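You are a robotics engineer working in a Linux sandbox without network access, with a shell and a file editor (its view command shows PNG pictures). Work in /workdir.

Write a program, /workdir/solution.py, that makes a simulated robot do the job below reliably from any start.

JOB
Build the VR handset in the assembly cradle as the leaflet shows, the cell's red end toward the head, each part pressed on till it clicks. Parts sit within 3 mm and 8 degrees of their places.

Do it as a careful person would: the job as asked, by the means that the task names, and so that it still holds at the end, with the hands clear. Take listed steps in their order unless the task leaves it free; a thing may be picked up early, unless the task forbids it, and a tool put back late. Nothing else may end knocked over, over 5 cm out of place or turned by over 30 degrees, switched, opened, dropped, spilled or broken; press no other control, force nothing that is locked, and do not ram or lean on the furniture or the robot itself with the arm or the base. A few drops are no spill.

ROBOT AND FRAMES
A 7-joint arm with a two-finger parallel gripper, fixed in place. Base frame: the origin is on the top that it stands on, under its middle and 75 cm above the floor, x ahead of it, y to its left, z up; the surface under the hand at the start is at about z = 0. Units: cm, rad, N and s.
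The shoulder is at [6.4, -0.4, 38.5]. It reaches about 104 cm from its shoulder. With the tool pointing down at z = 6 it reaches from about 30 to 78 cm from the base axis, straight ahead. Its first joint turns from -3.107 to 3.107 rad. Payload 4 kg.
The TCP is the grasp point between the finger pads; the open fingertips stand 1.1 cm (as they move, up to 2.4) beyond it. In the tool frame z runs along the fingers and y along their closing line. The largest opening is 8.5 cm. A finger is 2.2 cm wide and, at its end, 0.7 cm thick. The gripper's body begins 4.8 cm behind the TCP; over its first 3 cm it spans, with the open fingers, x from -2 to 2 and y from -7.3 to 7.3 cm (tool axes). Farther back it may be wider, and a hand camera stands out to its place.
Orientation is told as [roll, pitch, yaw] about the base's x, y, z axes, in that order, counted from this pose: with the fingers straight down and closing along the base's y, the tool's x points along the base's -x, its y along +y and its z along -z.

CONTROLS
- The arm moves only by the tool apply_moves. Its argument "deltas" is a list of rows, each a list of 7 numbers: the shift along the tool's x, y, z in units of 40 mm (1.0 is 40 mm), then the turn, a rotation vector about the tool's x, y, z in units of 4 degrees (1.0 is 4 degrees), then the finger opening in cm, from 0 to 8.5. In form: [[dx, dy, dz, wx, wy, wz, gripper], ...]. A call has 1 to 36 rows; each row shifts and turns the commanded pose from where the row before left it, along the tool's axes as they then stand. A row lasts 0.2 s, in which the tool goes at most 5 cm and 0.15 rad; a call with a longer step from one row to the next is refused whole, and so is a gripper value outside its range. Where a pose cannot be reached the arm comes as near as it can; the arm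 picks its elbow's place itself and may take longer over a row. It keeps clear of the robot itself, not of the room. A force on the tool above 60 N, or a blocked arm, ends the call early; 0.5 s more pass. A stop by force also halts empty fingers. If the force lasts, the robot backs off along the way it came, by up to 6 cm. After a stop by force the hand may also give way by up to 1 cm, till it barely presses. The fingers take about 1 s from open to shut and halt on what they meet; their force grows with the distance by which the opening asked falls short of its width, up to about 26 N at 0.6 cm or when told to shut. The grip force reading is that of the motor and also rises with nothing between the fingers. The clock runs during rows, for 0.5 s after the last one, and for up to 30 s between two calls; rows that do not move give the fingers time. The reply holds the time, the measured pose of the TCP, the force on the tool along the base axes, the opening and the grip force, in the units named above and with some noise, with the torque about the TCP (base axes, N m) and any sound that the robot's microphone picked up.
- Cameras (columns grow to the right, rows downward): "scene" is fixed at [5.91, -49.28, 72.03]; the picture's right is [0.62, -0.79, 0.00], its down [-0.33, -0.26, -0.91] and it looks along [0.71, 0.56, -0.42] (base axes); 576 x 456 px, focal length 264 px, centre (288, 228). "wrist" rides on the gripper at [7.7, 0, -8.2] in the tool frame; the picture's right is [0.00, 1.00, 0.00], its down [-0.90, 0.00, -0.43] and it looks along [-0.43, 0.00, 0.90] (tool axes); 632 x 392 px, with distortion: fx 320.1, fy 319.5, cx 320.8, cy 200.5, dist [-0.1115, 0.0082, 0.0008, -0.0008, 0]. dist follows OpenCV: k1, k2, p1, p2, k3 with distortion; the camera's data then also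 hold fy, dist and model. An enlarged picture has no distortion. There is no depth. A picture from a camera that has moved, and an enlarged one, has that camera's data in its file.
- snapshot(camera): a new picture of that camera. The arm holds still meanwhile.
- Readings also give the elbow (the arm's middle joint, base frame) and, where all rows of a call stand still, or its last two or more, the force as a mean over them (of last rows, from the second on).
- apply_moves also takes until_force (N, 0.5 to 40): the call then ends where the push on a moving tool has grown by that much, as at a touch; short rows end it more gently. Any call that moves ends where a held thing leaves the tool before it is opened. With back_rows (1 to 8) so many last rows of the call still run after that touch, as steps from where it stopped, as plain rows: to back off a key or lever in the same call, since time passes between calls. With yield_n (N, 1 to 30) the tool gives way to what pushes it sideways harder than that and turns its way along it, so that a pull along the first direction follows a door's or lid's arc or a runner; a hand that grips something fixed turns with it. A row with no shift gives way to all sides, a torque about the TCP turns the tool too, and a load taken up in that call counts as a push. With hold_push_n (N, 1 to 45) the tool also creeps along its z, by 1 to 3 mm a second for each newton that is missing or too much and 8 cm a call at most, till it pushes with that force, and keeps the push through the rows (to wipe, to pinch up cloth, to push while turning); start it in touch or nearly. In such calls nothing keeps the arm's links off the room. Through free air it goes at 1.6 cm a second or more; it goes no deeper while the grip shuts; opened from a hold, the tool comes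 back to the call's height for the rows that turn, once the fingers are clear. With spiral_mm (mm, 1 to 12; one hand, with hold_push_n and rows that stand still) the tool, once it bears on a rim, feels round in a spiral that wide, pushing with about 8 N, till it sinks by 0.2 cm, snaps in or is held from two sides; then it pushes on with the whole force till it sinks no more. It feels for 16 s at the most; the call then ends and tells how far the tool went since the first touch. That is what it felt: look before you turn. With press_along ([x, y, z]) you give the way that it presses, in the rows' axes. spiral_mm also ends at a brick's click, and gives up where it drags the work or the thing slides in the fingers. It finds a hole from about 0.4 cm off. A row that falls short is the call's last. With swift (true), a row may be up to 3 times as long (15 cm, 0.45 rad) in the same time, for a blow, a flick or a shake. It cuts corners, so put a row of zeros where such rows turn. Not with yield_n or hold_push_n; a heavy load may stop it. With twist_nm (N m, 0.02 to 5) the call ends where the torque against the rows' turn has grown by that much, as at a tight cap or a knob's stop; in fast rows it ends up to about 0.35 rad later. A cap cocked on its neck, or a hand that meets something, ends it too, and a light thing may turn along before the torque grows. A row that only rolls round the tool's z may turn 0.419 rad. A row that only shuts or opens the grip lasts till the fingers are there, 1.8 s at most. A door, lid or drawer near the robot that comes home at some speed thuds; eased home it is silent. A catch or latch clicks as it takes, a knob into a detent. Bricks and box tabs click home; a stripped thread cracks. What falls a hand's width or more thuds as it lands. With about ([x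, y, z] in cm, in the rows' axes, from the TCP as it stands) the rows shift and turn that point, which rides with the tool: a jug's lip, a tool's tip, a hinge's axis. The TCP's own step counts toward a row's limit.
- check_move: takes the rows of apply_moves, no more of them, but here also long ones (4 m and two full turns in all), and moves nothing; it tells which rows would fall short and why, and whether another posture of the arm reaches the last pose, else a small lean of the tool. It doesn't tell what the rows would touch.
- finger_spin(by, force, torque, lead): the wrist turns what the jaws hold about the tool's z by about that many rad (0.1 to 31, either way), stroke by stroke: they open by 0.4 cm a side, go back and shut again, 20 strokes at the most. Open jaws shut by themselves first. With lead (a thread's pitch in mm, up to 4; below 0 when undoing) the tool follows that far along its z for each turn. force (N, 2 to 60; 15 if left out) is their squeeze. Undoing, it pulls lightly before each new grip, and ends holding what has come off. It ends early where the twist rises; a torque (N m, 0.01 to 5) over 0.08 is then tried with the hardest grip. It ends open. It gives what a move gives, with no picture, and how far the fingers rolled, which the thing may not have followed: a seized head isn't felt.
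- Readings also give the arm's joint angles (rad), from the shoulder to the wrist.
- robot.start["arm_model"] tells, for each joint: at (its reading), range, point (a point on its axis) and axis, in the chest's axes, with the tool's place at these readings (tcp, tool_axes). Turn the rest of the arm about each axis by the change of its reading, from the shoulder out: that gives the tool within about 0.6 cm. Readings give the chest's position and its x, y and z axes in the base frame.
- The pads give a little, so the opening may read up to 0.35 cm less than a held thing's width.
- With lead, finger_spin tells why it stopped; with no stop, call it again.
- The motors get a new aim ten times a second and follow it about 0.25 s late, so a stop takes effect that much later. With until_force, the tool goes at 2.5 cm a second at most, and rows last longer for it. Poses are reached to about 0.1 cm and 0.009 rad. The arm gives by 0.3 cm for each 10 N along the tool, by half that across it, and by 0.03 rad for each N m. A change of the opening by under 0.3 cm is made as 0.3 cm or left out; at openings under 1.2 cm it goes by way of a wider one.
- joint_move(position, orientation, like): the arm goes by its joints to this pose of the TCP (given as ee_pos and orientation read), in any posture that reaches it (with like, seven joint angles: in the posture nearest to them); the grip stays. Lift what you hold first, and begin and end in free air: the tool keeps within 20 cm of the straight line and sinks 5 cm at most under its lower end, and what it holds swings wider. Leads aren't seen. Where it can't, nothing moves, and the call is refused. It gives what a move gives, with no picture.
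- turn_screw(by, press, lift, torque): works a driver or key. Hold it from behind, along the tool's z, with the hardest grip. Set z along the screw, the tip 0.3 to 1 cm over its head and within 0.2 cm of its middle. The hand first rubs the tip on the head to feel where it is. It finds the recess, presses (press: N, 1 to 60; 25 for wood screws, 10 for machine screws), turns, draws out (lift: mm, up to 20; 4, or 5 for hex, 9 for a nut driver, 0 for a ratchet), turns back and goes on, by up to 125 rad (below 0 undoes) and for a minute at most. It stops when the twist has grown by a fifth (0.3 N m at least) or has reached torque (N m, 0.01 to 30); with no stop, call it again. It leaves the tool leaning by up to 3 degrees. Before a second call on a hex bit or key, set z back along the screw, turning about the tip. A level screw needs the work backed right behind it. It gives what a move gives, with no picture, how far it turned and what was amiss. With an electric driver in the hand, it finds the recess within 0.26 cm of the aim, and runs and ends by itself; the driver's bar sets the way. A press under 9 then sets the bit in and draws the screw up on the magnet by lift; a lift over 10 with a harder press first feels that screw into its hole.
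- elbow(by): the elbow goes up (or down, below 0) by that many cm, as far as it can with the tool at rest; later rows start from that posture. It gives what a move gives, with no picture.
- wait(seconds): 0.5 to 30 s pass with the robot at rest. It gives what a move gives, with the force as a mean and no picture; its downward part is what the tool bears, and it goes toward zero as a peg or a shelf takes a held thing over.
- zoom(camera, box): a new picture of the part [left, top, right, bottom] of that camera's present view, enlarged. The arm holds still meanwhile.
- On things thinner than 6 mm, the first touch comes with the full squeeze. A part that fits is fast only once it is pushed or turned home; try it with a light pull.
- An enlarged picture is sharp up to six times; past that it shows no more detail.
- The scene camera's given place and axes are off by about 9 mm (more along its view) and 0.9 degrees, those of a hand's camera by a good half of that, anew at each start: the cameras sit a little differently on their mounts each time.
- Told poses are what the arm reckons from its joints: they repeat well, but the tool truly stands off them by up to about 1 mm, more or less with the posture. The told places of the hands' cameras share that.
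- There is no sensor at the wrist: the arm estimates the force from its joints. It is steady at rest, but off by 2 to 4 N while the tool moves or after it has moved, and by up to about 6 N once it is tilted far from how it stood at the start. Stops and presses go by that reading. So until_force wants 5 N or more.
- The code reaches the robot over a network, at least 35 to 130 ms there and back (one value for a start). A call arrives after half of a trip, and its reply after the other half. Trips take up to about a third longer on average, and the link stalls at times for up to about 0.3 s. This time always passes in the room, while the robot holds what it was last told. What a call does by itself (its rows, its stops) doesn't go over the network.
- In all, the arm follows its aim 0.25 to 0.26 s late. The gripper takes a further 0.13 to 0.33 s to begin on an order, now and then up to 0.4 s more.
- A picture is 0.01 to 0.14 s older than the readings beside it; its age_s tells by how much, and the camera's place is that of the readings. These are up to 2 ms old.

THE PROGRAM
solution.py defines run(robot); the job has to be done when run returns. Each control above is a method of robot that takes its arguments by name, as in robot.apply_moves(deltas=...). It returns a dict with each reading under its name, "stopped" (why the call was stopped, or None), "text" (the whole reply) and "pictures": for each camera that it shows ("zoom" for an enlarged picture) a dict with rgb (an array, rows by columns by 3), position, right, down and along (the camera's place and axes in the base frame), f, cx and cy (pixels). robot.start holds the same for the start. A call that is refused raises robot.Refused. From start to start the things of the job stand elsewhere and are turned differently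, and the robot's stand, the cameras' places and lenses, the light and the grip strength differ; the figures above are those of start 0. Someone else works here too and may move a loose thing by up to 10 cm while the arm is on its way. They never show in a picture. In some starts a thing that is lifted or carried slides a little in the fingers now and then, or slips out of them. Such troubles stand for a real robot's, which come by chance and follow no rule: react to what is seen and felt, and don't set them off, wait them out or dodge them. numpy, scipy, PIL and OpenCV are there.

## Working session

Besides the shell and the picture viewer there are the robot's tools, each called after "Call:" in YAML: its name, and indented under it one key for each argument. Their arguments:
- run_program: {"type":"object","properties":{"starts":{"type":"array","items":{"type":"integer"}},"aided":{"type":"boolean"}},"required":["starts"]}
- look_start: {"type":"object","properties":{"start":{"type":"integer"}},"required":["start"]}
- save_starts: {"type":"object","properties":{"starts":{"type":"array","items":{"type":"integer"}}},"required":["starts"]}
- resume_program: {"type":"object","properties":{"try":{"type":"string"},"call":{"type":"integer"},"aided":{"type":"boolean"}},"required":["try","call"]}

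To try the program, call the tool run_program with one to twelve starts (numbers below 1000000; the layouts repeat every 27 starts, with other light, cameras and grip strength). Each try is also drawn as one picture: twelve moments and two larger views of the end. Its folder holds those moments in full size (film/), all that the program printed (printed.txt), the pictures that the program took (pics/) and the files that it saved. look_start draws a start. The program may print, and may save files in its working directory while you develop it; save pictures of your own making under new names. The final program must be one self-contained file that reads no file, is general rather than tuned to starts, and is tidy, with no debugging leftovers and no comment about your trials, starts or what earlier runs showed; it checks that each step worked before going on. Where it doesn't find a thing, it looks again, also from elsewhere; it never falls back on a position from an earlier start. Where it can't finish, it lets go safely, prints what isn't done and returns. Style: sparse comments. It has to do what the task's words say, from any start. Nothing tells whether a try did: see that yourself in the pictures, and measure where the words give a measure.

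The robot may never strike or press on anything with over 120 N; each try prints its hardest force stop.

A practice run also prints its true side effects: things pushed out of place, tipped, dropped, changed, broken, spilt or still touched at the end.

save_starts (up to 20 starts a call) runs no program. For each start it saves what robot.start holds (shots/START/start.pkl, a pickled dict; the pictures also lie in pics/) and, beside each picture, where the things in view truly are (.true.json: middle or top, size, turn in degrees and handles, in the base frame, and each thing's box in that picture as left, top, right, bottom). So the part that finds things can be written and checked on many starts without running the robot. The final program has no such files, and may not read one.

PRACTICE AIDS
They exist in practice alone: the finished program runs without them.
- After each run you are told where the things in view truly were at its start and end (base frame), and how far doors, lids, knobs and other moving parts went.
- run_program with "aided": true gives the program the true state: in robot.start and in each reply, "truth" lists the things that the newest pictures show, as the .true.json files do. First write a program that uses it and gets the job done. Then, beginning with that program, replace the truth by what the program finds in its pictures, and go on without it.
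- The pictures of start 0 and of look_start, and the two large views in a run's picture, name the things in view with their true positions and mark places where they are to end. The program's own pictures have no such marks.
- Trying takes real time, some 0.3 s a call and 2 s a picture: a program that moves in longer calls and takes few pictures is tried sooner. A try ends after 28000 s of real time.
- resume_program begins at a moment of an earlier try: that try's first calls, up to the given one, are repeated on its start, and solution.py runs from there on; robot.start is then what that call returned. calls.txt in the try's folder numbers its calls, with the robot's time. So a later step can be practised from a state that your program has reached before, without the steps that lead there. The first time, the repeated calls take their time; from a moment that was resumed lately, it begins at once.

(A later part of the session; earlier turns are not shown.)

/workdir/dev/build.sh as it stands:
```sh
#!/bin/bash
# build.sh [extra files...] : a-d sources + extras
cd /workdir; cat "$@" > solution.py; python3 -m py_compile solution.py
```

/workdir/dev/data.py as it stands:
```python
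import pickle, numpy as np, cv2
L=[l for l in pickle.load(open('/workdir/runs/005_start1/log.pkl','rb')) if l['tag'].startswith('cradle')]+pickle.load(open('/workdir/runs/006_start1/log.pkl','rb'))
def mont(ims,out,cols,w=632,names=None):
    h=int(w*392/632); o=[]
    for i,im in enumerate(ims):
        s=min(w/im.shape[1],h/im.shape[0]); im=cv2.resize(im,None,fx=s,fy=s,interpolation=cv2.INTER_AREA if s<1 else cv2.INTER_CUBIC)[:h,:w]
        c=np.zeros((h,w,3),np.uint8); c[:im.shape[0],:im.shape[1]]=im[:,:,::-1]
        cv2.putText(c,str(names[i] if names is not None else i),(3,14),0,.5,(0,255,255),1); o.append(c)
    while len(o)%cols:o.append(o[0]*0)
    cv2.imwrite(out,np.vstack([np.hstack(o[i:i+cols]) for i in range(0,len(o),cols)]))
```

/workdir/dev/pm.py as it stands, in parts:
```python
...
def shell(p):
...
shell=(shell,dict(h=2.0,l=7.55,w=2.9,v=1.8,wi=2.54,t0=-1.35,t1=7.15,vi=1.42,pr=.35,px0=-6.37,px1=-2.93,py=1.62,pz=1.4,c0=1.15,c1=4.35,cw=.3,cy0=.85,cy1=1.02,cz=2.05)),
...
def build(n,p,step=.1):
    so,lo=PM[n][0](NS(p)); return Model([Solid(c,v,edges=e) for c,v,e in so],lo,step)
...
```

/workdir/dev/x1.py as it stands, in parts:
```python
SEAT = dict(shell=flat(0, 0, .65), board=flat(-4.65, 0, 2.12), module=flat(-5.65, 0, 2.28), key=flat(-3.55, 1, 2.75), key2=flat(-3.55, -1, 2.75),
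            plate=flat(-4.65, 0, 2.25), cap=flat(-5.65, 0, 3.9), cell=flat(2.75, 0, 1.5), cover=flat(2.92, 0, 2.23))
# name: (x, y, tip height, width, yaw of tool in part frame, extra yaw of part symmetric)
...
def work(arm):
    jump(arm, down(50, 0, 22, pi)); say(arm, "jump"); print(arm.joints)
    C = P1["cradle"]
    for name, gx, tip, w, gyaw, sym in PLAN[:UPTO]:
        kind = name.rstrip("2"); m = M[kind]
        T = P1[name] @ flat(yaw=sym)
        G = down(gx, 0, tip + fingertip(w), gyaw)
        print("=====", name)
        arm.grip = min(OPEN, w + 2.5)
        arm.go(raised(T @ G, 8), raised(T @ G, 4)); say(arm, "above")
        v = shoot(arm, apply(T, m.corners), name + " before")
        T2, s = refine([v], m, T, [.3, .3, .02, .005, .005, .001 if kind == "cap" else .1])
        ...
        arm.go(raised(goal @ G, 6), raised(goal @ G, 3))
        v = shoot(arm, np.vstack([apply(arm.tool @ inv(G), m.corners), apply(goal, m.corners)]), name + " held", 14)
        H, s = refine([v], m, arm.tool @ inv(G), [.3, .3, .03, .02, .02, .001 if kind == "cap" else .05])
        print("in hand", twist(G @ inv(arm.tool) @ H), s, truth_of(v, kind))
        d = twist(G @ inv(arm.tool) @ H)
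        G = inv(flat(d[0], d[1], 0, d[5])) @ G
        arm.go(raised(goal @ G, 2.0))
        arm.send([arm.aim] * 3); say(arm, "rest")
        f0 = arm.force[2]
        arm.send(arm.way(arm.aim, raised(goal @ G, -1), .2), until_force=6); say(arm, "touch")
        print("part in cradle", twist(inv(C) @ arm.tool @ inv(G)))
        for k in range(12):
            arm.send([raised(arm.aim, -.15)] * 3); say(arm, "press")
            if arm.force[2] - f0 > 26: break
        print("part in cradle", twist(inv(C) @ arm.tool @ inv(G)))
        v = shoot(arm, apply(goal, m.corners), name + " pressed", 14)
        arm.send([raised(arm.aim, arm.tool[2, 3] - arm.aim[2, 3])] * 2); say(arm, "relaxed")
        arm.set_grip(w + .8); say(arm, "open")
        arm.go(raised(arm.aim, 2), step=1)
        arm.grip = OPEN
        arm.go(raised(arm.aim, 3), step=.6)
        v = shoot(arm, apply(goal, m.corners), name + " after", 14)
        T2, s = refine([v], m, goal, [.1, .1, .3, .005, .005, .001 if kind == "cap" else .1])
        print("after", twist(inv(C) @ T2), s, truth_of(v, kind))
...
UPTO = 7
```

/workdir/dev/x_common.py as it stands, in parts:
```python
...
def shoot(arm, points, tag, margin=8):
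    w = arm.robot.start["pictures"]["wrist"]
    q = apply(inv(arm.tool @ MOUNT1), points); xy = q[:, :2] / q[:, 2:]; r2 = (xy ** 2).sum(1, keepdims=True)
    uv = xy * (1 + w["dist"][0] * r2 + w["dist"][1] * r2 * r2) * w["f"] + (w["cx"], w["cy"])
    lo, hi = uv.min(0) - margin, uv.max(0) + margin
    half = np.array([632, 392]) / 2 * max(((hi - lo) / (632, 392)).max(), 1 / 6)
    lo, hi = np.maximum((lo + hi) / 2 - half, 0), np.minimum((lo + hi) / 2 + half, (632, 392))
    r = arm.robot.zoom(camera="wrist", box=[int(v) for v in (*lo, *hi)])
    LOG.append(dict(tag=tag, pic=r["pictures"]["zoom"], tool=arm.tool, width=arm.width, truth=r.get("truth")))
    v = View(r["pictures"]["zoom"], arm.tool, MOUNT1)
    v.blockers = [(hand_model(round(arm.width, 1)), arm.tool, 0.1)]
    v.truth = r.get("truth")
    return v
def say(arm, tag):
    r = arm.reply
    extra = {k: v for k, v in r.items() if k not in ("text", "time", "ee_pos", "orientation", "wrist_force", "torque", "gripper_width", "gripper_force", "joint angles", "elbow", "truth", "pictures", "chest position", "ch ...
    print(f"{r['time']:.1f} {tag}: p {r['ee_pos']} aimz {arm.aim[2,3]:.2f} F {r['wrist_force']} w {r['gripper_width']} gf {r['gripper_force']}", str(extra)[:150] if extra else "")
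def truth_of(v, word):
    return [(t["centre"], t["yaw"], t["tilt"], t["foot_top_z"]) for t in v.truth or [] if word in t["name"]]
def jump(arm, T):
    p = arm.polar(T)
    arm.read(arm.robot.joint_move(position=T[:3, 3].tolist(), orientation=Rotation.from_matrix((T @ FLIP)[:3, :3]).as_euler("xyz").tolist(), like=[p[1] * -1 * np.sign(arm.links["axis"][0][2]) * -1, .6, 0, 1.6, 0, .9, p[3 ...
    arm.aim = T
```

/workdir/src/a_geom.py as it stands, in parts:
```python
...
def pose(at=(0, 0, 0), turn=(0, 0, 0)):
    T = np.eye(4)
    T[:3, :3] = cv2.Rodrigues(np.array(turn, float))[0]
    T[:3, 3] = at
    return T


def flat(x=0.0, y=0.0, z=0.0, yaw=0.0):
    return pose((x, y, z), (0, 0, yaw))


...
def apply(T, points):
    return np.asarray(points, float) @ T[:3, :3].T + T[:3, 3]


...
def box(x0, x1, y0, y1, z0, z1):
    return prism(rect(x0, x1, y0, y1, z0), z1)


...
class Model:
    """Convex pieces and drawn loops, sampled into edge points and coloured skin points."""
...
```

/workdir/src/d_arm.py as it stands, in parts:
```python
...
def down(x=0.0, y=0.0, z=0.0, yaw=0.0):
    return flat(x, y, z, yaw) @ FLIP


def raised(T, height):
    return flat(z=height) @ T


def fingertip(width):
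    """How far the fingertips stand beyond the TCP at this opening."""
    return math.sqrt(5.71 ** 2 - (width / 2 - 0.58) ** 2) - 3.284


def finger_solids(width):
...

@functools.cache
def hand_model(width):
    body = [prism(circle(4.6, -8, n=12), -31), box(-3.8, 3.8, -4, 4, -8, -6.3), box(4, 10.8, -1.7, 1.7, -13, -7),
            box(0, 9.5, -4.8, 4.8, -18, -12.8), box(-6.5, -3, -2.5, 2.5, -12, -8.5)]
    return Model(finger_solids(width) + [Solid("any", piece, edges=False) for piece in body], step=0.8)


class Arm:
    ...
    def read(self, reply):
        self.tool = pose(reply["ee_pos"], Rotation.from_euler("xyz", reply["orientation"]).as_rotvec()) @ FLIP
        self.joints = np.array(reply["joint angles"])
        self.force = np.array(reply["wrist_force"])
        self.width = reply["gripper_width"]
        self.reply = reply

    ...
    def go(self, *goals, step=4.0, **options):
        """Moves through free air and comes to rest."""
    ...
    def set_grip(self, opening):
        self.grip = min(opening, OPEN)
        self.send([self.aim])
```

```bash
cd /workdir && python3 - <<'EOF'
import re
s=open('src/d_arm.py').read()
s=s.replace('''@functools.cache
def hand_model''','''@functools.cache
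def finger_model(width):
    return Model(finger_solids(width), step=0.8)


@functools.cache
def hand_model''')
open('src/d_arm.py','w').write(s)
s=open('dev/x_common.py').read().replace('hand_model','finger_model'); open('dev/x_common.py','w').write(s)
s=open('dev/x1.py').read()
s=s.replace('    jump(arm, down(50, 0, 22, pi)); say(arm, "jump"); print(arm.joints)\n','').replace('PLAN[:UPTO]','PLAN[7:]').replace('cover=flat(2.92, 0, 2.23)','cover=flat(2.92, 0, 1.9)').replace('cell=flat(2.75, 0, 1.5)','cell=flat(2.75, 0, 1.3)')
s=s.replace('''    for name, gx''','''    for yaw, lean in ((pi, 0), (pi * 1.5, 0), (pi * 1.9, 0), (pi / 2, 0), (pi / 2, .4), (pi * .75, .4), (pi, .4)):
        if yaw == pi * 1.5: yaw = pi * 1.7
        for x, half in ((2.9, 4.6), (-4.65, 3)):
            arm.go(C @ down(x, 0, 7, yaw) @ pose(turn=(0, -lean, 0)) @ flat(4 * lean, 0, 0))
            shoot(arm, apply(C, box(x - half, x + half, -3, 3, 1, 3)), "asm")
    for name, gx''')
open('dev/x2.py','w').write(s)
EOF
dev/build.sh src/[a-d]_*.py dev/x_common.py dev/x2.py
```

```text
(no output)
```

Call:
resume_program:
  try: "009_start1"
  call: 186
  aided: true

```text
start 1: the program crashed; ended at 249 s after 1 calls; force stops 0; side effects: none; picture: runs/010_start1/film.png
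truly, at the start (base frame, cm): lower shell middle [78.1, 16.9, 1.0], turned 23.0 degrees; circuit board middle [50.2, 5.6, 0.7], turned 43.0 degrees; square key middle [41.5, -2.3, 1.0], turned 15.0 degrees; square key middle [34.0, -5.1, 1.0], turned 19.0 degrees; face plate middle [52.4, -5.8, 0.9], turned 24.0 degrees; thumb cap middle [53.8, 20.3, 0.8], turned -36.0 degrees; battery cell middle [41.5, 5.0, 0.7], turned -31.0 degrees; battery cover middle [71.0, -3.8, 0.8], turned 160.0 degrees; leaflet middle [67.6, 30.6, 14.2], turned 1.0 degrees; parts rest middle [26.5, 6.5, 0.8], turned 0.0 degrees
truly, at the end (base frame, cm): lower shell middle [50.2, 13.4, 1.6], turned 0.0 degrees; stick module middle [44.5, 13.5, 3.2], turned 180.0 degrees; square key middle [46.6, 14.5, 3.4], turned 0.0 degrees; square key middle [46.6, 12.5, 3.4], turned 0.0 degrees; face plate middle [45.5, 13.5, 2.8], turned 0.0 degrees; thumb cap middle [44.5, 13.5, 4.6], turned -126.0 degrees; battery cell middle [41.5, 5.0, 0.7], turned -31.0 degrees; battery cover middle [71.0, -3.8, 0.8], turned 160.0 degrees; leaflet middle [67.5, 31.9, 14.2], turned -2.0 degrees; parts rest middle [26.5, 6.5, 0.8], turned 0.0 degrees; blue binder middle [91.5, 13.5, 9.2], turned 0.0 degrees; green binder middle [95.9, 13.5, 9.2], turned 0.0 degrees
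truly, parts that move: right black folder cover flap turns from 0 (shut) to 180 (open) degrees: -0 at the start, -0 to -0 on the way, -0 at the end
Traceback (most recent call last):
  File "solution.py", line 557, in run
    work(arm)
    ~~~~^^^^^
  File "solution.py", line 566, in work
    shoot(arm, apply(C, box(x - half, x + half, -3, 3, 1, 3)), "asm")
    ~~~~~^^^^^^^^^^^^^^^^^^^^^^^^^^^^^^^^^^^^^^^^^^^^^^^^^^^^^^^^^^^^
  File "solution.py", line 526, in shoot
    w = arm.robot.start["pictures"]["wrist"]
        ~~~~~~~~~~~~~~~~~~~~~~~~~~~^^^^^^^^^
KeyError: 'wrist'
```

```bash
cd /workdir && sed -i 's/    w = arm.robot.start\["pictures"\]\["wrist"\]/    w = dict(f=320.1, cx=320.8, cy=200.5, dist=[-.1115, .0082])/' dev/x_common.py && dev/build.sh src/[a-d]_*.py dev/x_common.py dev/x2.py
```

```text
(no output)
```

Call:
resume_program:
  try: "009_start1"
  call: 186
  aided: true

```text
start 1: the program ran to its end; ended at 358 s after 84 calls; force stops 0; side effects: none; picture: runs/011_start1/film.png
truly, at the start (base frame, cm): lower shell middle [78.1, 16.9, 1.0], turned 23.0 degrees; circuit board middle [50.2, 5.6, 0.7], turned 43.0 degrees; square key middle [41.5, -2.3, 1.0], turned 15.0 degrees; square key middle [34.0, -5.1, 1.0], turned 19.0 degrees; face plate middle [52.4, -5.8, 0.9], turned 24.0 degrees; thumb cap middle [53.8, 20.3, 0.8], turned -36.0 degrees; battery cell middle [41.5, 5.0, 0.7], turned -31.0 degrees; battery cover middle [71.0, -3.8, 0.8], turned 160.0 degrees; leaflet middle [67.6, 30.6, 14.2], turned 1.0 degrees; parts rest middle [26.5, 6.5, 0.8], turned 0.0 degrees
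truly, at the end (base frame, cm): lower shell middle [50.1, 13.2, 2.2], turned -2.0 degrees; stick module middle [44.3, 13.5, 3.4], turned 178.0 degrees; square key middle [46.4, 14.4, 3.7], turned -2.0 degrees; square key middle [46.4, 12.4, 3.7], turned -2.0 degrees; face plate middle [45.4, 13.4, 3.0], turned -2.0 degrees; thumb cap middle [44.2, 13.5, 4.8], turned -128.0 degrees; battery cell middle [52.8, 13.1, 3.0], turned -2.0 degrees; battery cover middle [71.0, -3.8, 0.7], turned 160.0 degrees; leaflet middle [67.5, 31.9, 14.2], turned -2.0 degrees; parts rest middle [26.5, 6.5, 0.8], turned 0.0 degrees; blue binder middle [91.5, 13.5, 9.2], turned 0.0 degrees; green binder middle [95.9, 13.5, 9.2], turned 0.0 degrees
0])]
===== cover
318.2 above: p [70.9, -3.79, 6.95] aimz 6.91 F [-0.2, 0.0, 0.1] w 6.47 gf 0.0 
refined [-0.016 -0.051 -0.001 -0.    -0.001  0.004] 0.19273170859691222
320.1 down: p [71.38, -3.65, 4.42] aimz 4.37 F [-3.9, 0.8, 22.4] w 5.31 gf 8.3 
323.4 shut: p [71.41, -3.81, 5.0] aimz 4.37 F [-8.5, -1.1, 31.1] w 1.35 gf 29.6 {'mean force': [-7.25, -1.06, 28.22]}
324.6 lifted: p [70.68, -3.91, 9.38] aimz 9.43 F [0.3, 1.0, -1.6] w 1.35 gf 29.9 
in hand [ 0.071 -0.081  0.001 -0.003 -0.002  0.002] 0.2162325518189676 [([71.0, -3.8, 0.7], 160.0, 0, [0.0, 1.5])]
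332.1 rest: p [52.88, 13.4, 6.82] aimz 6.80 F [-0.7, 1.8, 0.3] w 1.35 gf 29.9 {'mean force': [-0.53, 1.49, 0.29]}
335.7 touch: p [52.82, 13.5, 4.37] aimz 4.37 F [-1.7, 1.2, 1.7] w 1.35 gf 29.8 {'stopped': "stopped in row 15: the force on the tool changed by as much as was asked; the commanded pose now lies on the row's line, as far along as 
part in cradle [ 2.745  0.042  1.473  0.004  0.005 -0.   ]
336.8 press: p [52.83, 13.51, 4.36] aimz 4.22 F [-3.4, 1.2, 3.6] w 1.35 gf 29.6 {'mean force': [-3.53, 0.99, 3.53]}
338.0 press: p [52.82, 13.5, 4.34] aimz 4.07 F [-4.4, 1.9, 5.8] w 1.35 gf 29.5 {'mean force': [-4.23, 1.9, 5.52]}
339.2 press: p [52.81, 13.5, 4.29] aimz 3.92 F [-5.9, 0.6, 10.7] w 1.35 gf 29.8 {'mean force': [-5.43, 0.5, 9.38]}
340.4 press: p [52.8, 13.49, 4.14] aimz 3.77 F [-4.7, 1.2, 8.4] w 1.35 gf 29.6 {'mean force': [-4.59, 1.27, 8.51]}
341.6 press: p [52.8, 13.49, 4.14] aimz 3.62 F [-5.9, 0.9, 12.6] w 1.35 gf 29.2 {'mean force': [-5.98, 0.91, 12.53]}
342.8 press: p [52.8, 13.49, 4.14] aimz 3.47 F [-6.8, 0.9, 14.4] w 1.35 gf 29.8 {'mean force': [-6.7, 0.72, 14.61]}
343.9 press: p [52.8, 13.49, 4.13] aimz 3.32 F [-8.2, 0.3, 19.0] w 1.35 gf 30.0 {'mean force': [-8.13, 0.3, 18.7]}
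345.1 press: p [52.8, 13.49, 4.13] aimz 3.17 F [-8.8, 0.0, 20.7] w 1.35 gf 29.9 {'mean force': [-8.89, 0.12, 20.79]}
346.3 press: p [52.8, 13.49, 4.12] aimz 3.02 F [-10.2, -0.4, 24.8] w 1.35 gf 29.5 {'mean force': [-10.32, -0.32, 24.89]}
347.5 press: p [52.8, 13.49, 4.12] aimz 2.87 F [-10.7, -0.5, 27.0] w 1.35 gf 29.2 {'mean force': [-11.01, -0.52, 27.03]}
part in cradle [ 2.72   0.024  1.223  0.001  0.007 -0.   ]
348.6 relaxed: p [52.8, 13.48, 4.15] aimz 4.12 F [-3.3, 2.1, 2.7] w 1.35 gf 29.7 
354.1 open: p [52.9, 13.46, 4.11] aimz 4.12 F [-0.8, 1.1, 0.1] w 4.65 gf 0.0 {'mean force': [-1.0, 1.23, 0.32]}
after [ 2.873  0.07   1.877 -0.    -0.    -0.022] 0.15570220329320605 [([71.0, -3.8, 0.7], 160.0, 0, [0.0, 1.5])]
```

```bash
cd /workdir && sed -e "s/'mean force': //" -e "s/: the force on the tool.*//" runs/011_start1/printed.txt | cut -c1-150 | head -28; rm -f view/a.png; python3 -c "
import sys; sys.path.insert(0,'dev')
from data import *
F=pickle.load(open('runs/011_start1/log.pkl','rb'))
F=[F[i] for i in (0,4,6,8,10,12,9,13,14,15,16,17,18,19,20)]
mont([l['pic']['rgb'] for l in F],'view/a.png',3,560,[l['tag'] for l in F])"
```

```text
===== cell
281.0 above: p [41.45, 5.01, 6.92] aimz 6.88 F [-0.8, 0.1, 2.8] w 3.89 gf 0.0 
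refined [-0.029 -0.005 -0.008 -0.    -0.     0.   ] 0.8181669129812907
282.9 down: p [41.35, 5.02, 2.87] aimz 2.87 F [0.5, 0.4, 0.9] w 2.61 gf 0.1 
284.3 shut: p [41.4, 5.03, 2.88] aimz 2.87 F [0.2, 0.0, 0.1] w 1.39 gf 33.5 {[0.21, 0.18, 0.29]}
285.5 lifted: p [41.45, 5.0, 10.92] aimz 10.88 F [-0.2, -0.2, -0.7] w 1.39 gf 33.5 
in hand [ 0.041 -0.008 -0.003  0.001 -0.011  0.004] 0.7860651705185098 [([53.0, 13.4, 5.0], 0.0, 1, [4.3, 5.7])]
289.6 rest: p [52.84, 13.39, 6.2] aimz 6.18 F [-0.1, 1.0, 0.9] w 1.39 gf 33.9 {[-0.25, 1.09, 0.8]}
292.3 touch: p [52.86, 13.42, 4.67] aimz 4.67 F [0.1, 0.1, -0.1] w 1.39 gf 33.3 {'stopped': "stopped in row 11
part in cradle [ 2.77   0.018  1.795 -0.002  0.    -0.002]
293.5 press: p [52.86, 13.44, 4.64] aimz 4.52 F [-0.6, 0.6, 2.8] w 1.39 gf 34.0 {[-0.57, 0.4, 2.49]}
294.7 press: p [52.87, 13.44, 4.64] aimz 4.37 F [-1.3, 0.4, 5.6] w 1.39 gf 33.6 {[-1.17, 0.24, 5.61]}
295.9 press: p [52.9, 13.42, 4.56] aimz 4.22 F [-1.4, 0.2, 6.1] w 1.39 gf 33.6 {[-1.54, 0.2, 5.91]}
297.1 press: p [52.88, 13.44, 4.34] aimz 4.07 F [-1.7, 0.0, 6.9] w 1.39 gf 33.8 {[-1.68, -0.1, 6.8], 'heard': 'snap'}
298.2 press: p [52.88, 13.44, 4.34] aimz 3.92 F [-2.1, -0.2, 8.4] w 1.39 gf 33.2 {[-2.07, -0.28, 8.29]}
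299.4 press: p [52.89, 13.45, 4.32] aimz 3.77 F [-3.3, -0.5, 12.4] w 1.39 gf 33.7 {[-3.27, -0.63, 12.11]}
300.6 press: p [52.89, 13.45, 4.31] aimz 3.62 F [-3.9, -0.8, 14.3] w 1.39 gf 33.9 {[-3.93, -0.85, 14.36]}
301.8 press: p [52.89, 13.46, 4.31] aimz 3.47 F [-4.4, -0.9, 16.6] w 1.39 gf 33.8 {[-4.52, -1.03, 16.4]}
303.0 press: p [52.89, 13.47, 4.27] aimz 3.32 F [-5.6, -0.3, 19.9] w 1.39 gf 33.9 {[-5.7, -0.34, 20.05]}
304.1 press: p [52.91, 13.46, 4.19] aimz 3.17 F [-6.1, -1.6, 21.4] w 1.35 gf 33.7 {[-6.1, -1.59, 21.52]}
305.3 press: p [52.9, 13.47, 4.16] aimz 3.02 F [-5.7, -1.4, 24.0] w 1.35 gf 34.0 {[-5.87, -1.66, 23.88]}
306.5 press: p [52.93, 13.46, 4.13] aimz 2.87 F [-6.8, -0.8, 26.6] w 1.35 gf 33.6 {[-6.76, -0.72, 26.15]}
part in cradle [ 2.843  0.064  1.255 -0.    -0.001 -0.001]
307.6 relaxed: p [52.85, 13.38, 4.16] aimz 4.13 F [0.6, 0.8, 2.3] w 1.35 gf 33.2 
308.8 open: p [52.85, 13.37, 4.13] aimz 4.13 F [0.8, 0.5, 1.0] w 2.21 gf 0.1 {[0.66, 0.76, 1.63]}
after [ 2.757  0.032  1.306  0.     0.    -0.022] 0.055624921946265816 [([53.0, 13.4, 10.3], 0.0, 24, [8.6, 12.0])]
===== cover
318.2 above: p [70.9, -3.79, 6.95] aimz 6.91 F [-0.2, 0.0, 0.1] w 6.47 gf 0.0 
```

View /workdir/view/a.png

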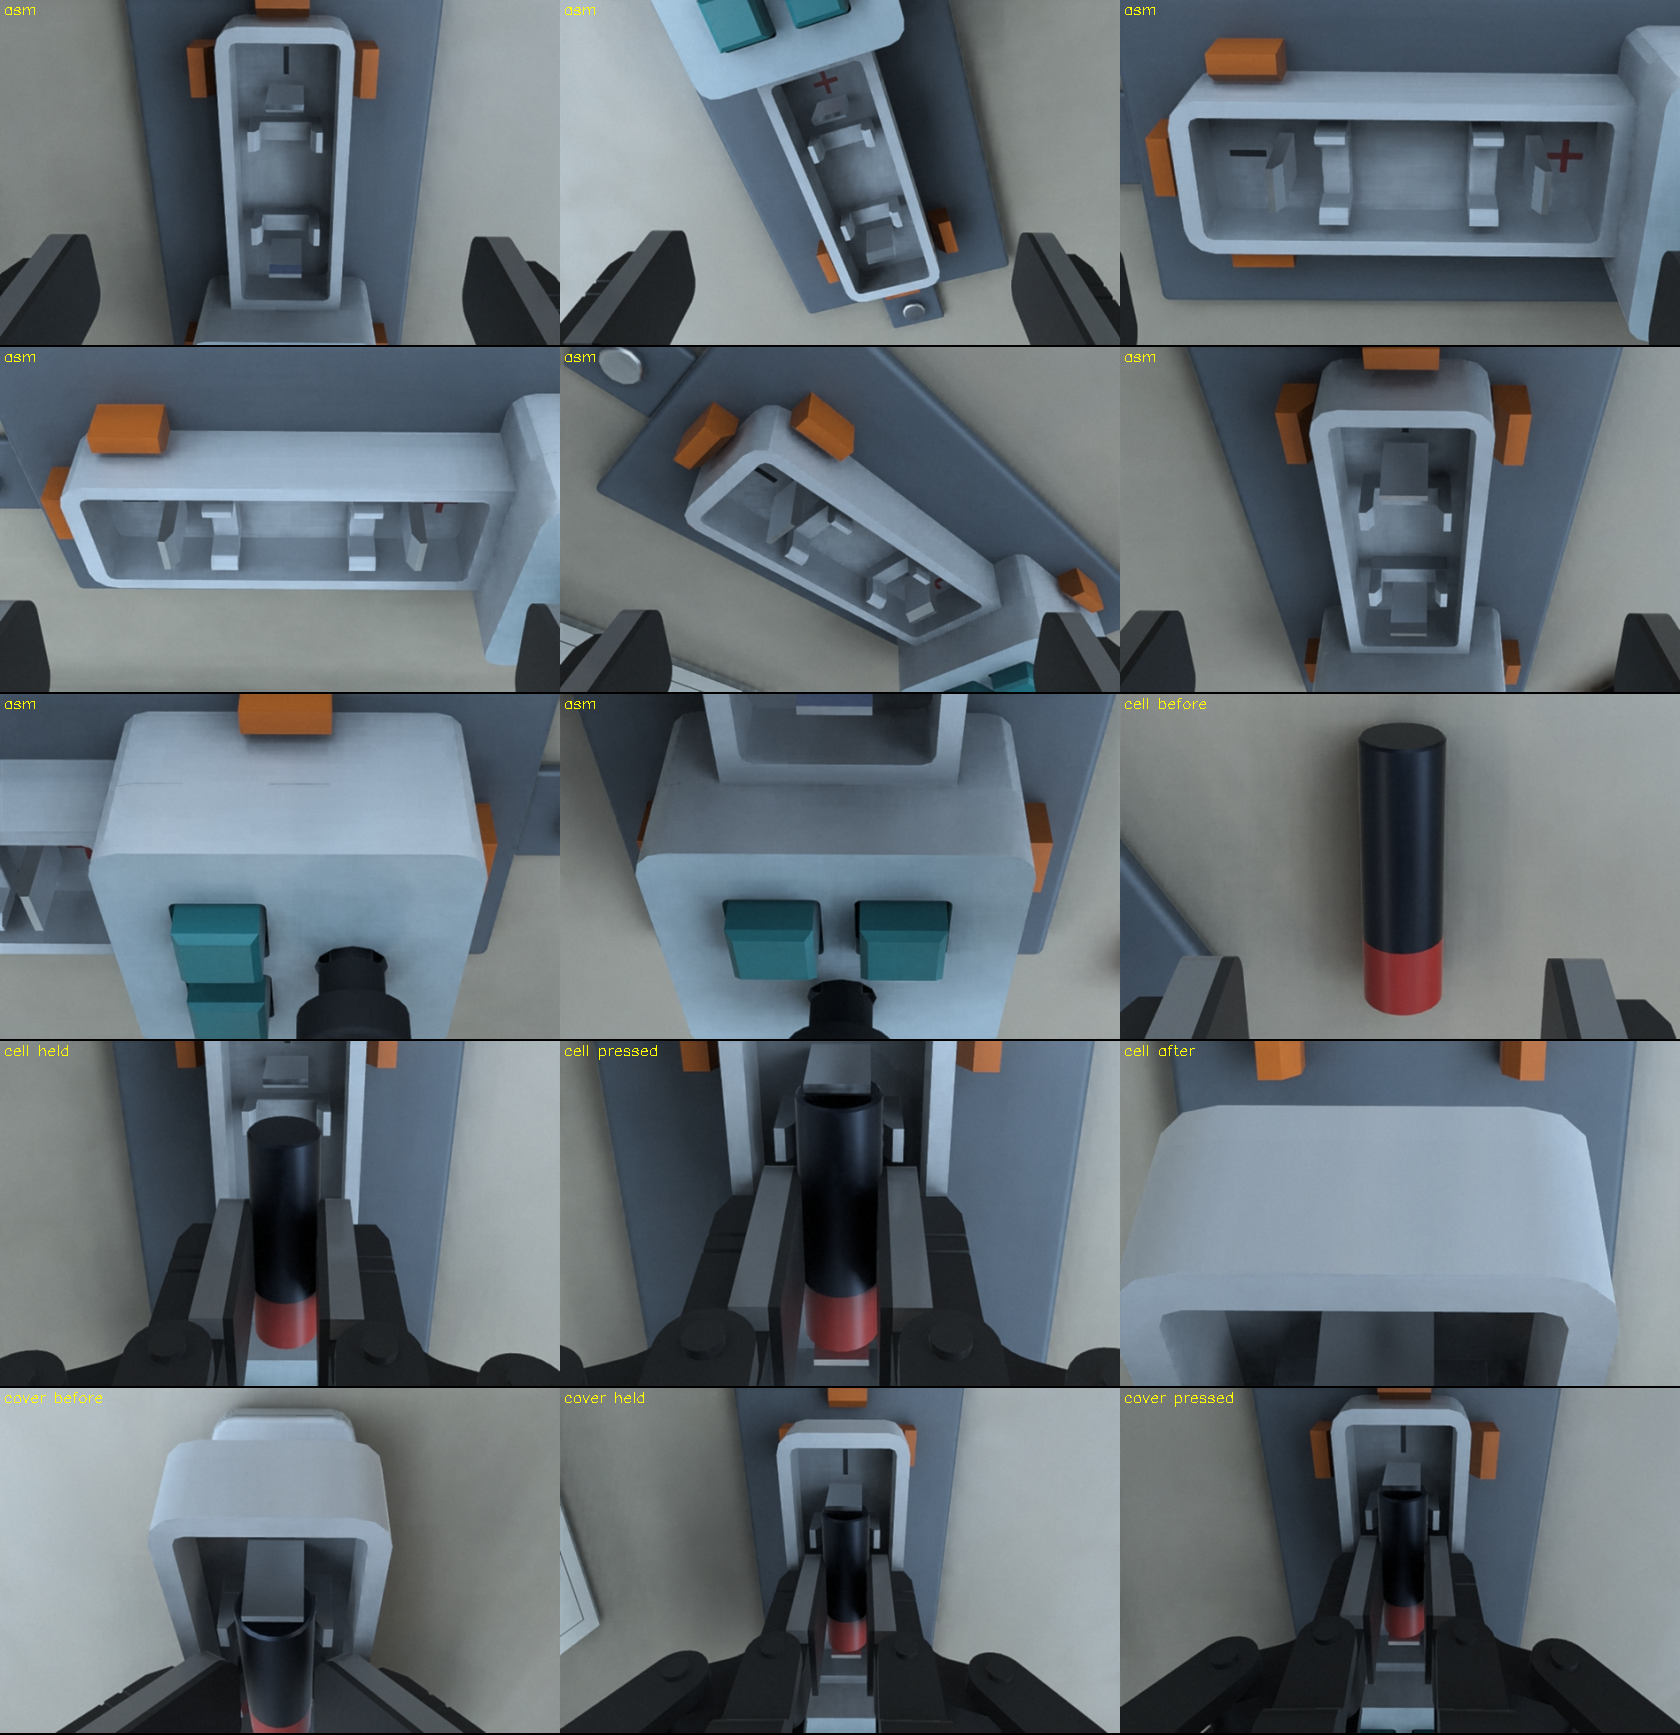

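```bash
cd /workdir && python3 - <<'EOF'
s=open('dev/x2.py').read()
a=s.index('    for yaw, lean in'); b=s.index('    for name, gx')
s=s[:a]+s[b:]
s=s.replace('cell=flat(2.75, 0, 1.3)','cell=flat(2.75, 0, 1.47)')
s=s.replace('''        f0 = arm.force[2]
''','''        f0 = arm.force[2]
        if name == "cell":
            arm.go(raised(goal @ G, 2.7 - 1.47 - tip), step=.4); say(arm, "over clips")
            arm.set_grip(2.2)
            v = shoot(arm, apply(goal, m.corners), name + " let go", 14); print(truth_of(v, kind))
            arm.go(raised(arm.aim, 1.2)); arm.set_grip(0)
            G = down(0, 0, 1.4 + fingertip(0), gyaw)
''')
open('dev/x2.py','w').write(s)
EOF
dev/build.sh src/[a-d]_*.py dev/x_common.py dev/x2.py
```

```text
(no output)
```

Call:
resume_program:
  try: "009_start1"
  call: 186
  aided: true

```text
start 1: the program ran to its end; ended at 325 s after 61 calls; force stops 0; side effects: none; picture: runs/012_start1/film.png
truly, at the start (base frame, cm): lower shell middle [78.1, 16.9, 1.0], turned 23.0 degrees; circuit board middle [50.2, 5.6, 0.7], turned 43.0 degrees; square key middle [41.5, -2.3, 1.0], turned 15.0 degrees; square key middle [34.0, -5.1, 1.0], turned 19.0 degrees; face plate middle [52.4, -5.8, 0.9], turned 24.0 degrees; thumb cap middle [53.8, 20.3, 0.8], turned -36.0 degrees; battery cell middle [41.5, 5.0, 0.7], turned -31.0 degrees; battery cover middle [71.0, -3.8, 0.8], turned 160.0 degrees; leaflet middle [67.6, 30.6, 14.2], turned 1.0 degrees; parts rest middle [26.5, 6.5, 0.8], turned 0.0 degrees
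truly, at the end (base frame, cm): lower shell middle [50.2, 13.4, 1.6], turned 0.0 degrees; circuit board middle [45.5, 13.4, 2.5], turned 0.0 degrees; stick module middle [44.5, 13.4, 3.2], turned -180.0 degrees; square key middle [46.6, 14.4, 3.4], turned 0.0 degrees; square key middle [46.6, 12.4, 3.4], turned 0.0 degrees; face plate middle [45.5, 13.4, 2.8], turned 0.0 degrees; thumb cap middle [44.5, 13.4, 4.6], turned -125.0 degrees; battery cover middle [53.1, 13.4, 2.7], turned 0.0 degrees; leaflet middle [67.5, 31.9, 14.2], turned -2.0 degrees; parts rest middle [26.5, 6.5, 0.8], turned 0.0 degrees; blue binder middle [91.5, 13.5, 9.2], turned 0.0 degrees; green binder middle [95.9, 13.5, 9.2], turned 0.0 degrees
===== cover
290.6 above: p [70.93, -3.85, 6.85] aimz 6.89 F [0.8, 0.2, -0.4] w 6.07 gf 0.0 
refined [-0.026 -0.033 -0.034 -0.001 -0.007  0.003] 0.9228607972845716
292.4 down: p [70.94, -3.8, 2.86] aimz 2.86 F [-0.3, 0.6, 2.8] w 4.79 gf 0.1 
294.3 shut: p [70.95, -3.81, 2.89] aimz 2.86 F [-0.1, 0.6, 3.0] w 3.6 gf 33.5 {'mean force': [-0.39, 0.49, 2.59]}
295.7 lifted: p [71.0, -3.81, 10.84] aimz 10.86 F [1.0, 0.4, -0.4] w 3.6 gf 33.6 
in hand [-0.016 -0.011 -0.013  0.004 -0.001  0.001] 0.88576559818672 [([53.0, 13.4, 5.6], 0.0, 1, [4.8, 6.4])]
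303.1 rest: p [53.08, 13.38, 6.81] aimz 6.80 F [-0.3, 0.8, 0.8] w 3.6 gf 33.6 {'mean force': [-0.3, 0.73, 0.79]}
306.3 touch: p [53.14, 13.4, 4.93] aimz 4.93 F [0.5, 0.0, 2.4] w 3.6 gf 33.0 {'stopped': "stopped in row 13: the force on the tool changed by as much as was asked; the commanded pose now lies on the row's line, as far along as 
part in cradle [ 2.999 -0.01   2.034 -0.004 -0.002  0.002]
307.5 press: p [53.14, 13.41, 4.92] aimz 4.78 F [-0.2, 0.0, 5.3] w 3.6 gf 33.7 {'mean force': [-0.04, 0.09, 4.75]}
308.6 press: p [53.14, 13.42, 4.91] aimz 4.63 F [0.4, 0.0, 6.8] w 3.6 gf 33.9 {'mean force': [0.18, -0.04, 6.92]}
309.8 press: p [53.15, 13.42, 4.91] aimz 4.48 F [-0.5, -0.2, 8.9] w 3.6 gf 33.6 {'mean force': [-0.33, -0.15, 8.8]}
311.0 press: p [53.16, 13.44, 4.9] aimz 4.33 F [-1.3, -0.3, 12.8] w 3.6 gf 34.1 {'mean force': [-1.59, -0.51, 12.88]}
312.2 press: p [53.18, 13.45, 4.89] aimz 4.18 F [-2.2, -0.6, 14.8] w 3.6 gf 34.5 {'mean force': [-2.11, -0.73, 14.86]}
313.4 press: p [53.19, 13.45, 4.88] aimz 4.03 F [-3.4, 0.0, 18.8] w 3.6 gf 33.9 {'mean force': [-3.48, -0.02, 18.67]}
314.6 press: p [53.15, 13.41, 4.79] aimz 3.88 F [-5.0, 0.0, 19.7] w 3.6 gf 33.9 {'mean force': [-4.82, -0.1, 19.76], 'heard': 'snap'}
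315.8 press: p [53.15, 13.42, 4.79] aimz 3.73 F [-5.4, -1.1, 23.5] w 3.6 gf 33.6 {'mean force': [-5.29, -1.32, 23.19]}
317.0 press: p [53.15, 13.43, 4.78] aimz 3.58 F [-5.8, -1.3, 25.4] w 3.6 gf 33.6 {'mean force': [-5.99, -1.54, 25.36]}
318.2 press: p [53.15, 13.43, 4.78] aimz 3.43 F [-7.2, -0.9, 29.2] w 3.6 gf 33.9 {'mean force': [-7.21, -0.71, 29.02]}
part in cradle [ 3.015  0.02   1.884 -0.004 -0.004  0.004]
319.2 relaxed: p [53.1, 13.39, 4.81] aimz 4.78 F [-0.2, 0.9, 2.1] w 3.6 gf 33.7 
320.6 open: p [53.1, 13.39, 4.8] aimz 4.78 F [0.0, 0.6, 0.9] w 4.39 gf 0.0 {'mean force': [0.09, 0.67, 1.08]}
after [ 2.915 -0.036  1.857  0.001 -0.005  0.003] 0.9057731863641157 [([53.1, 13.4, 2.7], 0.0, 0, [1.9, 3.4])]
```

```bash
cd /workdir && sed -e "s/'mean force': //" -e "s/: the force on the tool.*//" runs/012_start1/printed.txt | cut -c1-150 | head -30; rm -f view/a.png; python3 -c "
import sys; sys.path.insert(0,'dev')
from data import *
F=pickle.load(open('runs/012_start1/log.pkl','rb'))
mont([l['pic']['rgb'] for l in F],'view/a.png',3,480,[l['tag'] for l in F])"
```

```text
===== cell
249.1 above: p [41.46, 4.93, 6.87] aimz 6.87 F [-0.1, 0.3, 1.7] w 3.89 gf 0.1 
refined [-0.002 -0.015 -0.011 -0.    -0.    -0.001] 0.8056081074503809
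251.0 down: p [41.33, 4.96, 2.87] aimz 2.87 F [0.7, -0.1, 2.0] w 2.61 gf 0.1 
252.4 shut: p [41.37, 4.96, 2.89] aimz 2.87 F [0.4, -0.7, 1.1] w 1.39 gf 33.6 {[0.49, -0.45, 1.36]}
253.6 lifted: p [41.42, 4.98, 10.92] aimz 10.88 F [0.0, -0.4, -1.2] w 1.39 gf 33.6 
in hand [ 0.023 -0.013 -0.011 -0.    -0.012  0.004] 0.7539714972370942 [([53.0, 13.4, 5.2], 0.0, 2, [4.4, 5.9])]
257.6 rest: p [52.86, 13.4, 6.34] aimz 6.34 F [0.0, -0.6, -0.2] w 1.39 gf 33.9 {[-0.02, -0.65, -0.01]}
259.2 over clips: p [52.87, 13.36, 5.13] aimz 5.13 F [-0.2, 0.3, 0.4] w 1.39 gf 33.3 
[([52.9, 13.4, 2.8], 0.0, 11, [2.0, 3.6])]
264.6 touch: p [52.9, 13.44, 5.75] aimz 5.75 F [0.0, 0.6, 0.0] w 0.0 gf 27.6 {'stopped': "stopped in row 6
part in cradle [ 2.758  0.044  1.954 -0.002  0.003 -0.005]
265.8 press: p [52.87, 13.43, 5.66] aimz 5.60 F [-0.3, 0.4, 1.9] w 0.0 gf 23.5 {[-0.31, 0.43, 1.68]}
267.0 press: p [52.88, 13.44, 5.65] aimz 5.45 F [-1.0, 0.2, 5.0] w 0.0 gf 23.7 {[-1.3, 0.12, 5.0]}
268.2 press: p [52.89, 13.45, 5.62] aimz 5.30 F [-1.8, -0.1, 6.6] w 0.0 gf 23.8 {[-1.83, 0.05, 6.8]}
269.3 press: p [52.89, 13.38, 5.36] aimz 5.15 F [-1.1, 0.6, 5.3] w 0.0 gf 23.9 {[-0.11, 1.03, 5.63], 'heard': 'snap'}
270.5 press: p [52.91, 13.43, 5.22] aimz 5.00 F [-1.3, 0.5, 6.5] w 0.0 gf 24.1 {[-0.8, 0.48, 6.29]}
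271.7 press: p [52.91, 13.43, 5.21] aimz 4.85 F [-0.9, 0.0, 9.1] w 0.0 gf 23.8 {[-0.94, 0.15, 9.15]}
272.9 press: p [52.92, 13.44, 5.2] aimz 4.70 F [-1.7, 0.0, 11.1] w 0.0 gf 23.9 {[-1.54, -0.02, 11.25]}
274.1 press: p [52.94, 13.45, 5.19] aimz 4.55 F [-2.8, -0.1, 15.3] w 0.0 gf 24.0 {[-2.68, -0.31, 14.99]}
275.2 press: p [52.95, 13.46, 5.18] aimz 4.40 F [-3.6, -0.7, 17.6] w 0.0 gf 24.3 {[-3.52, -0.53, 17.41]}
276.4 press: p [52.95, 13.46, 5.17] aimz 4.25 F [-4.1, 0.1, 19.6] w 0.0 gf 23.9 {[-4.23, 0.32, 19.41]}
277.6 press: p [52.96, 13.46, 5.16] aimz 4.10 F [-5.2, -0.1, 23.2] w 0.0 gf 23.6 {[-5.47, -0.03, 23.38]}
278.8 press: p [52.97, 13.46, 5.16] aimz 3.95 F [-6.2, -0.2, 25.6] w 0.0 gf 23.8 {[-6.17, -0.24, 25.53]}
part in cradle [ 2.831  0.072  1.364  0.     0.002 -0.003]
279.9 relaxed: p [52.93, 13.44, 5.23] aimz 5.16 F [1.1, 0.9, 3.6] w 0.0 gf 23.5 
281.2 open: p [52.81, 13.38, 5.14] aimz 5.16 F [-0.2, -0.7, 1.2] w 2.21 gf 0.1 {[0.49, 0.24, 2.24]}
after [ 2.66  -0.032  1.33  -0.     0.     0.006] 0.5570701701054523 [([52.9, 13.4, 2.2], 0.0, 12, [1.3, 3.0])]
===== cover
290.6 above: p [70.93, -3.85, 6.85] aimz 6.89 F [0.8, 0.2, -0.4] w 6.07 gf 0.0 
```

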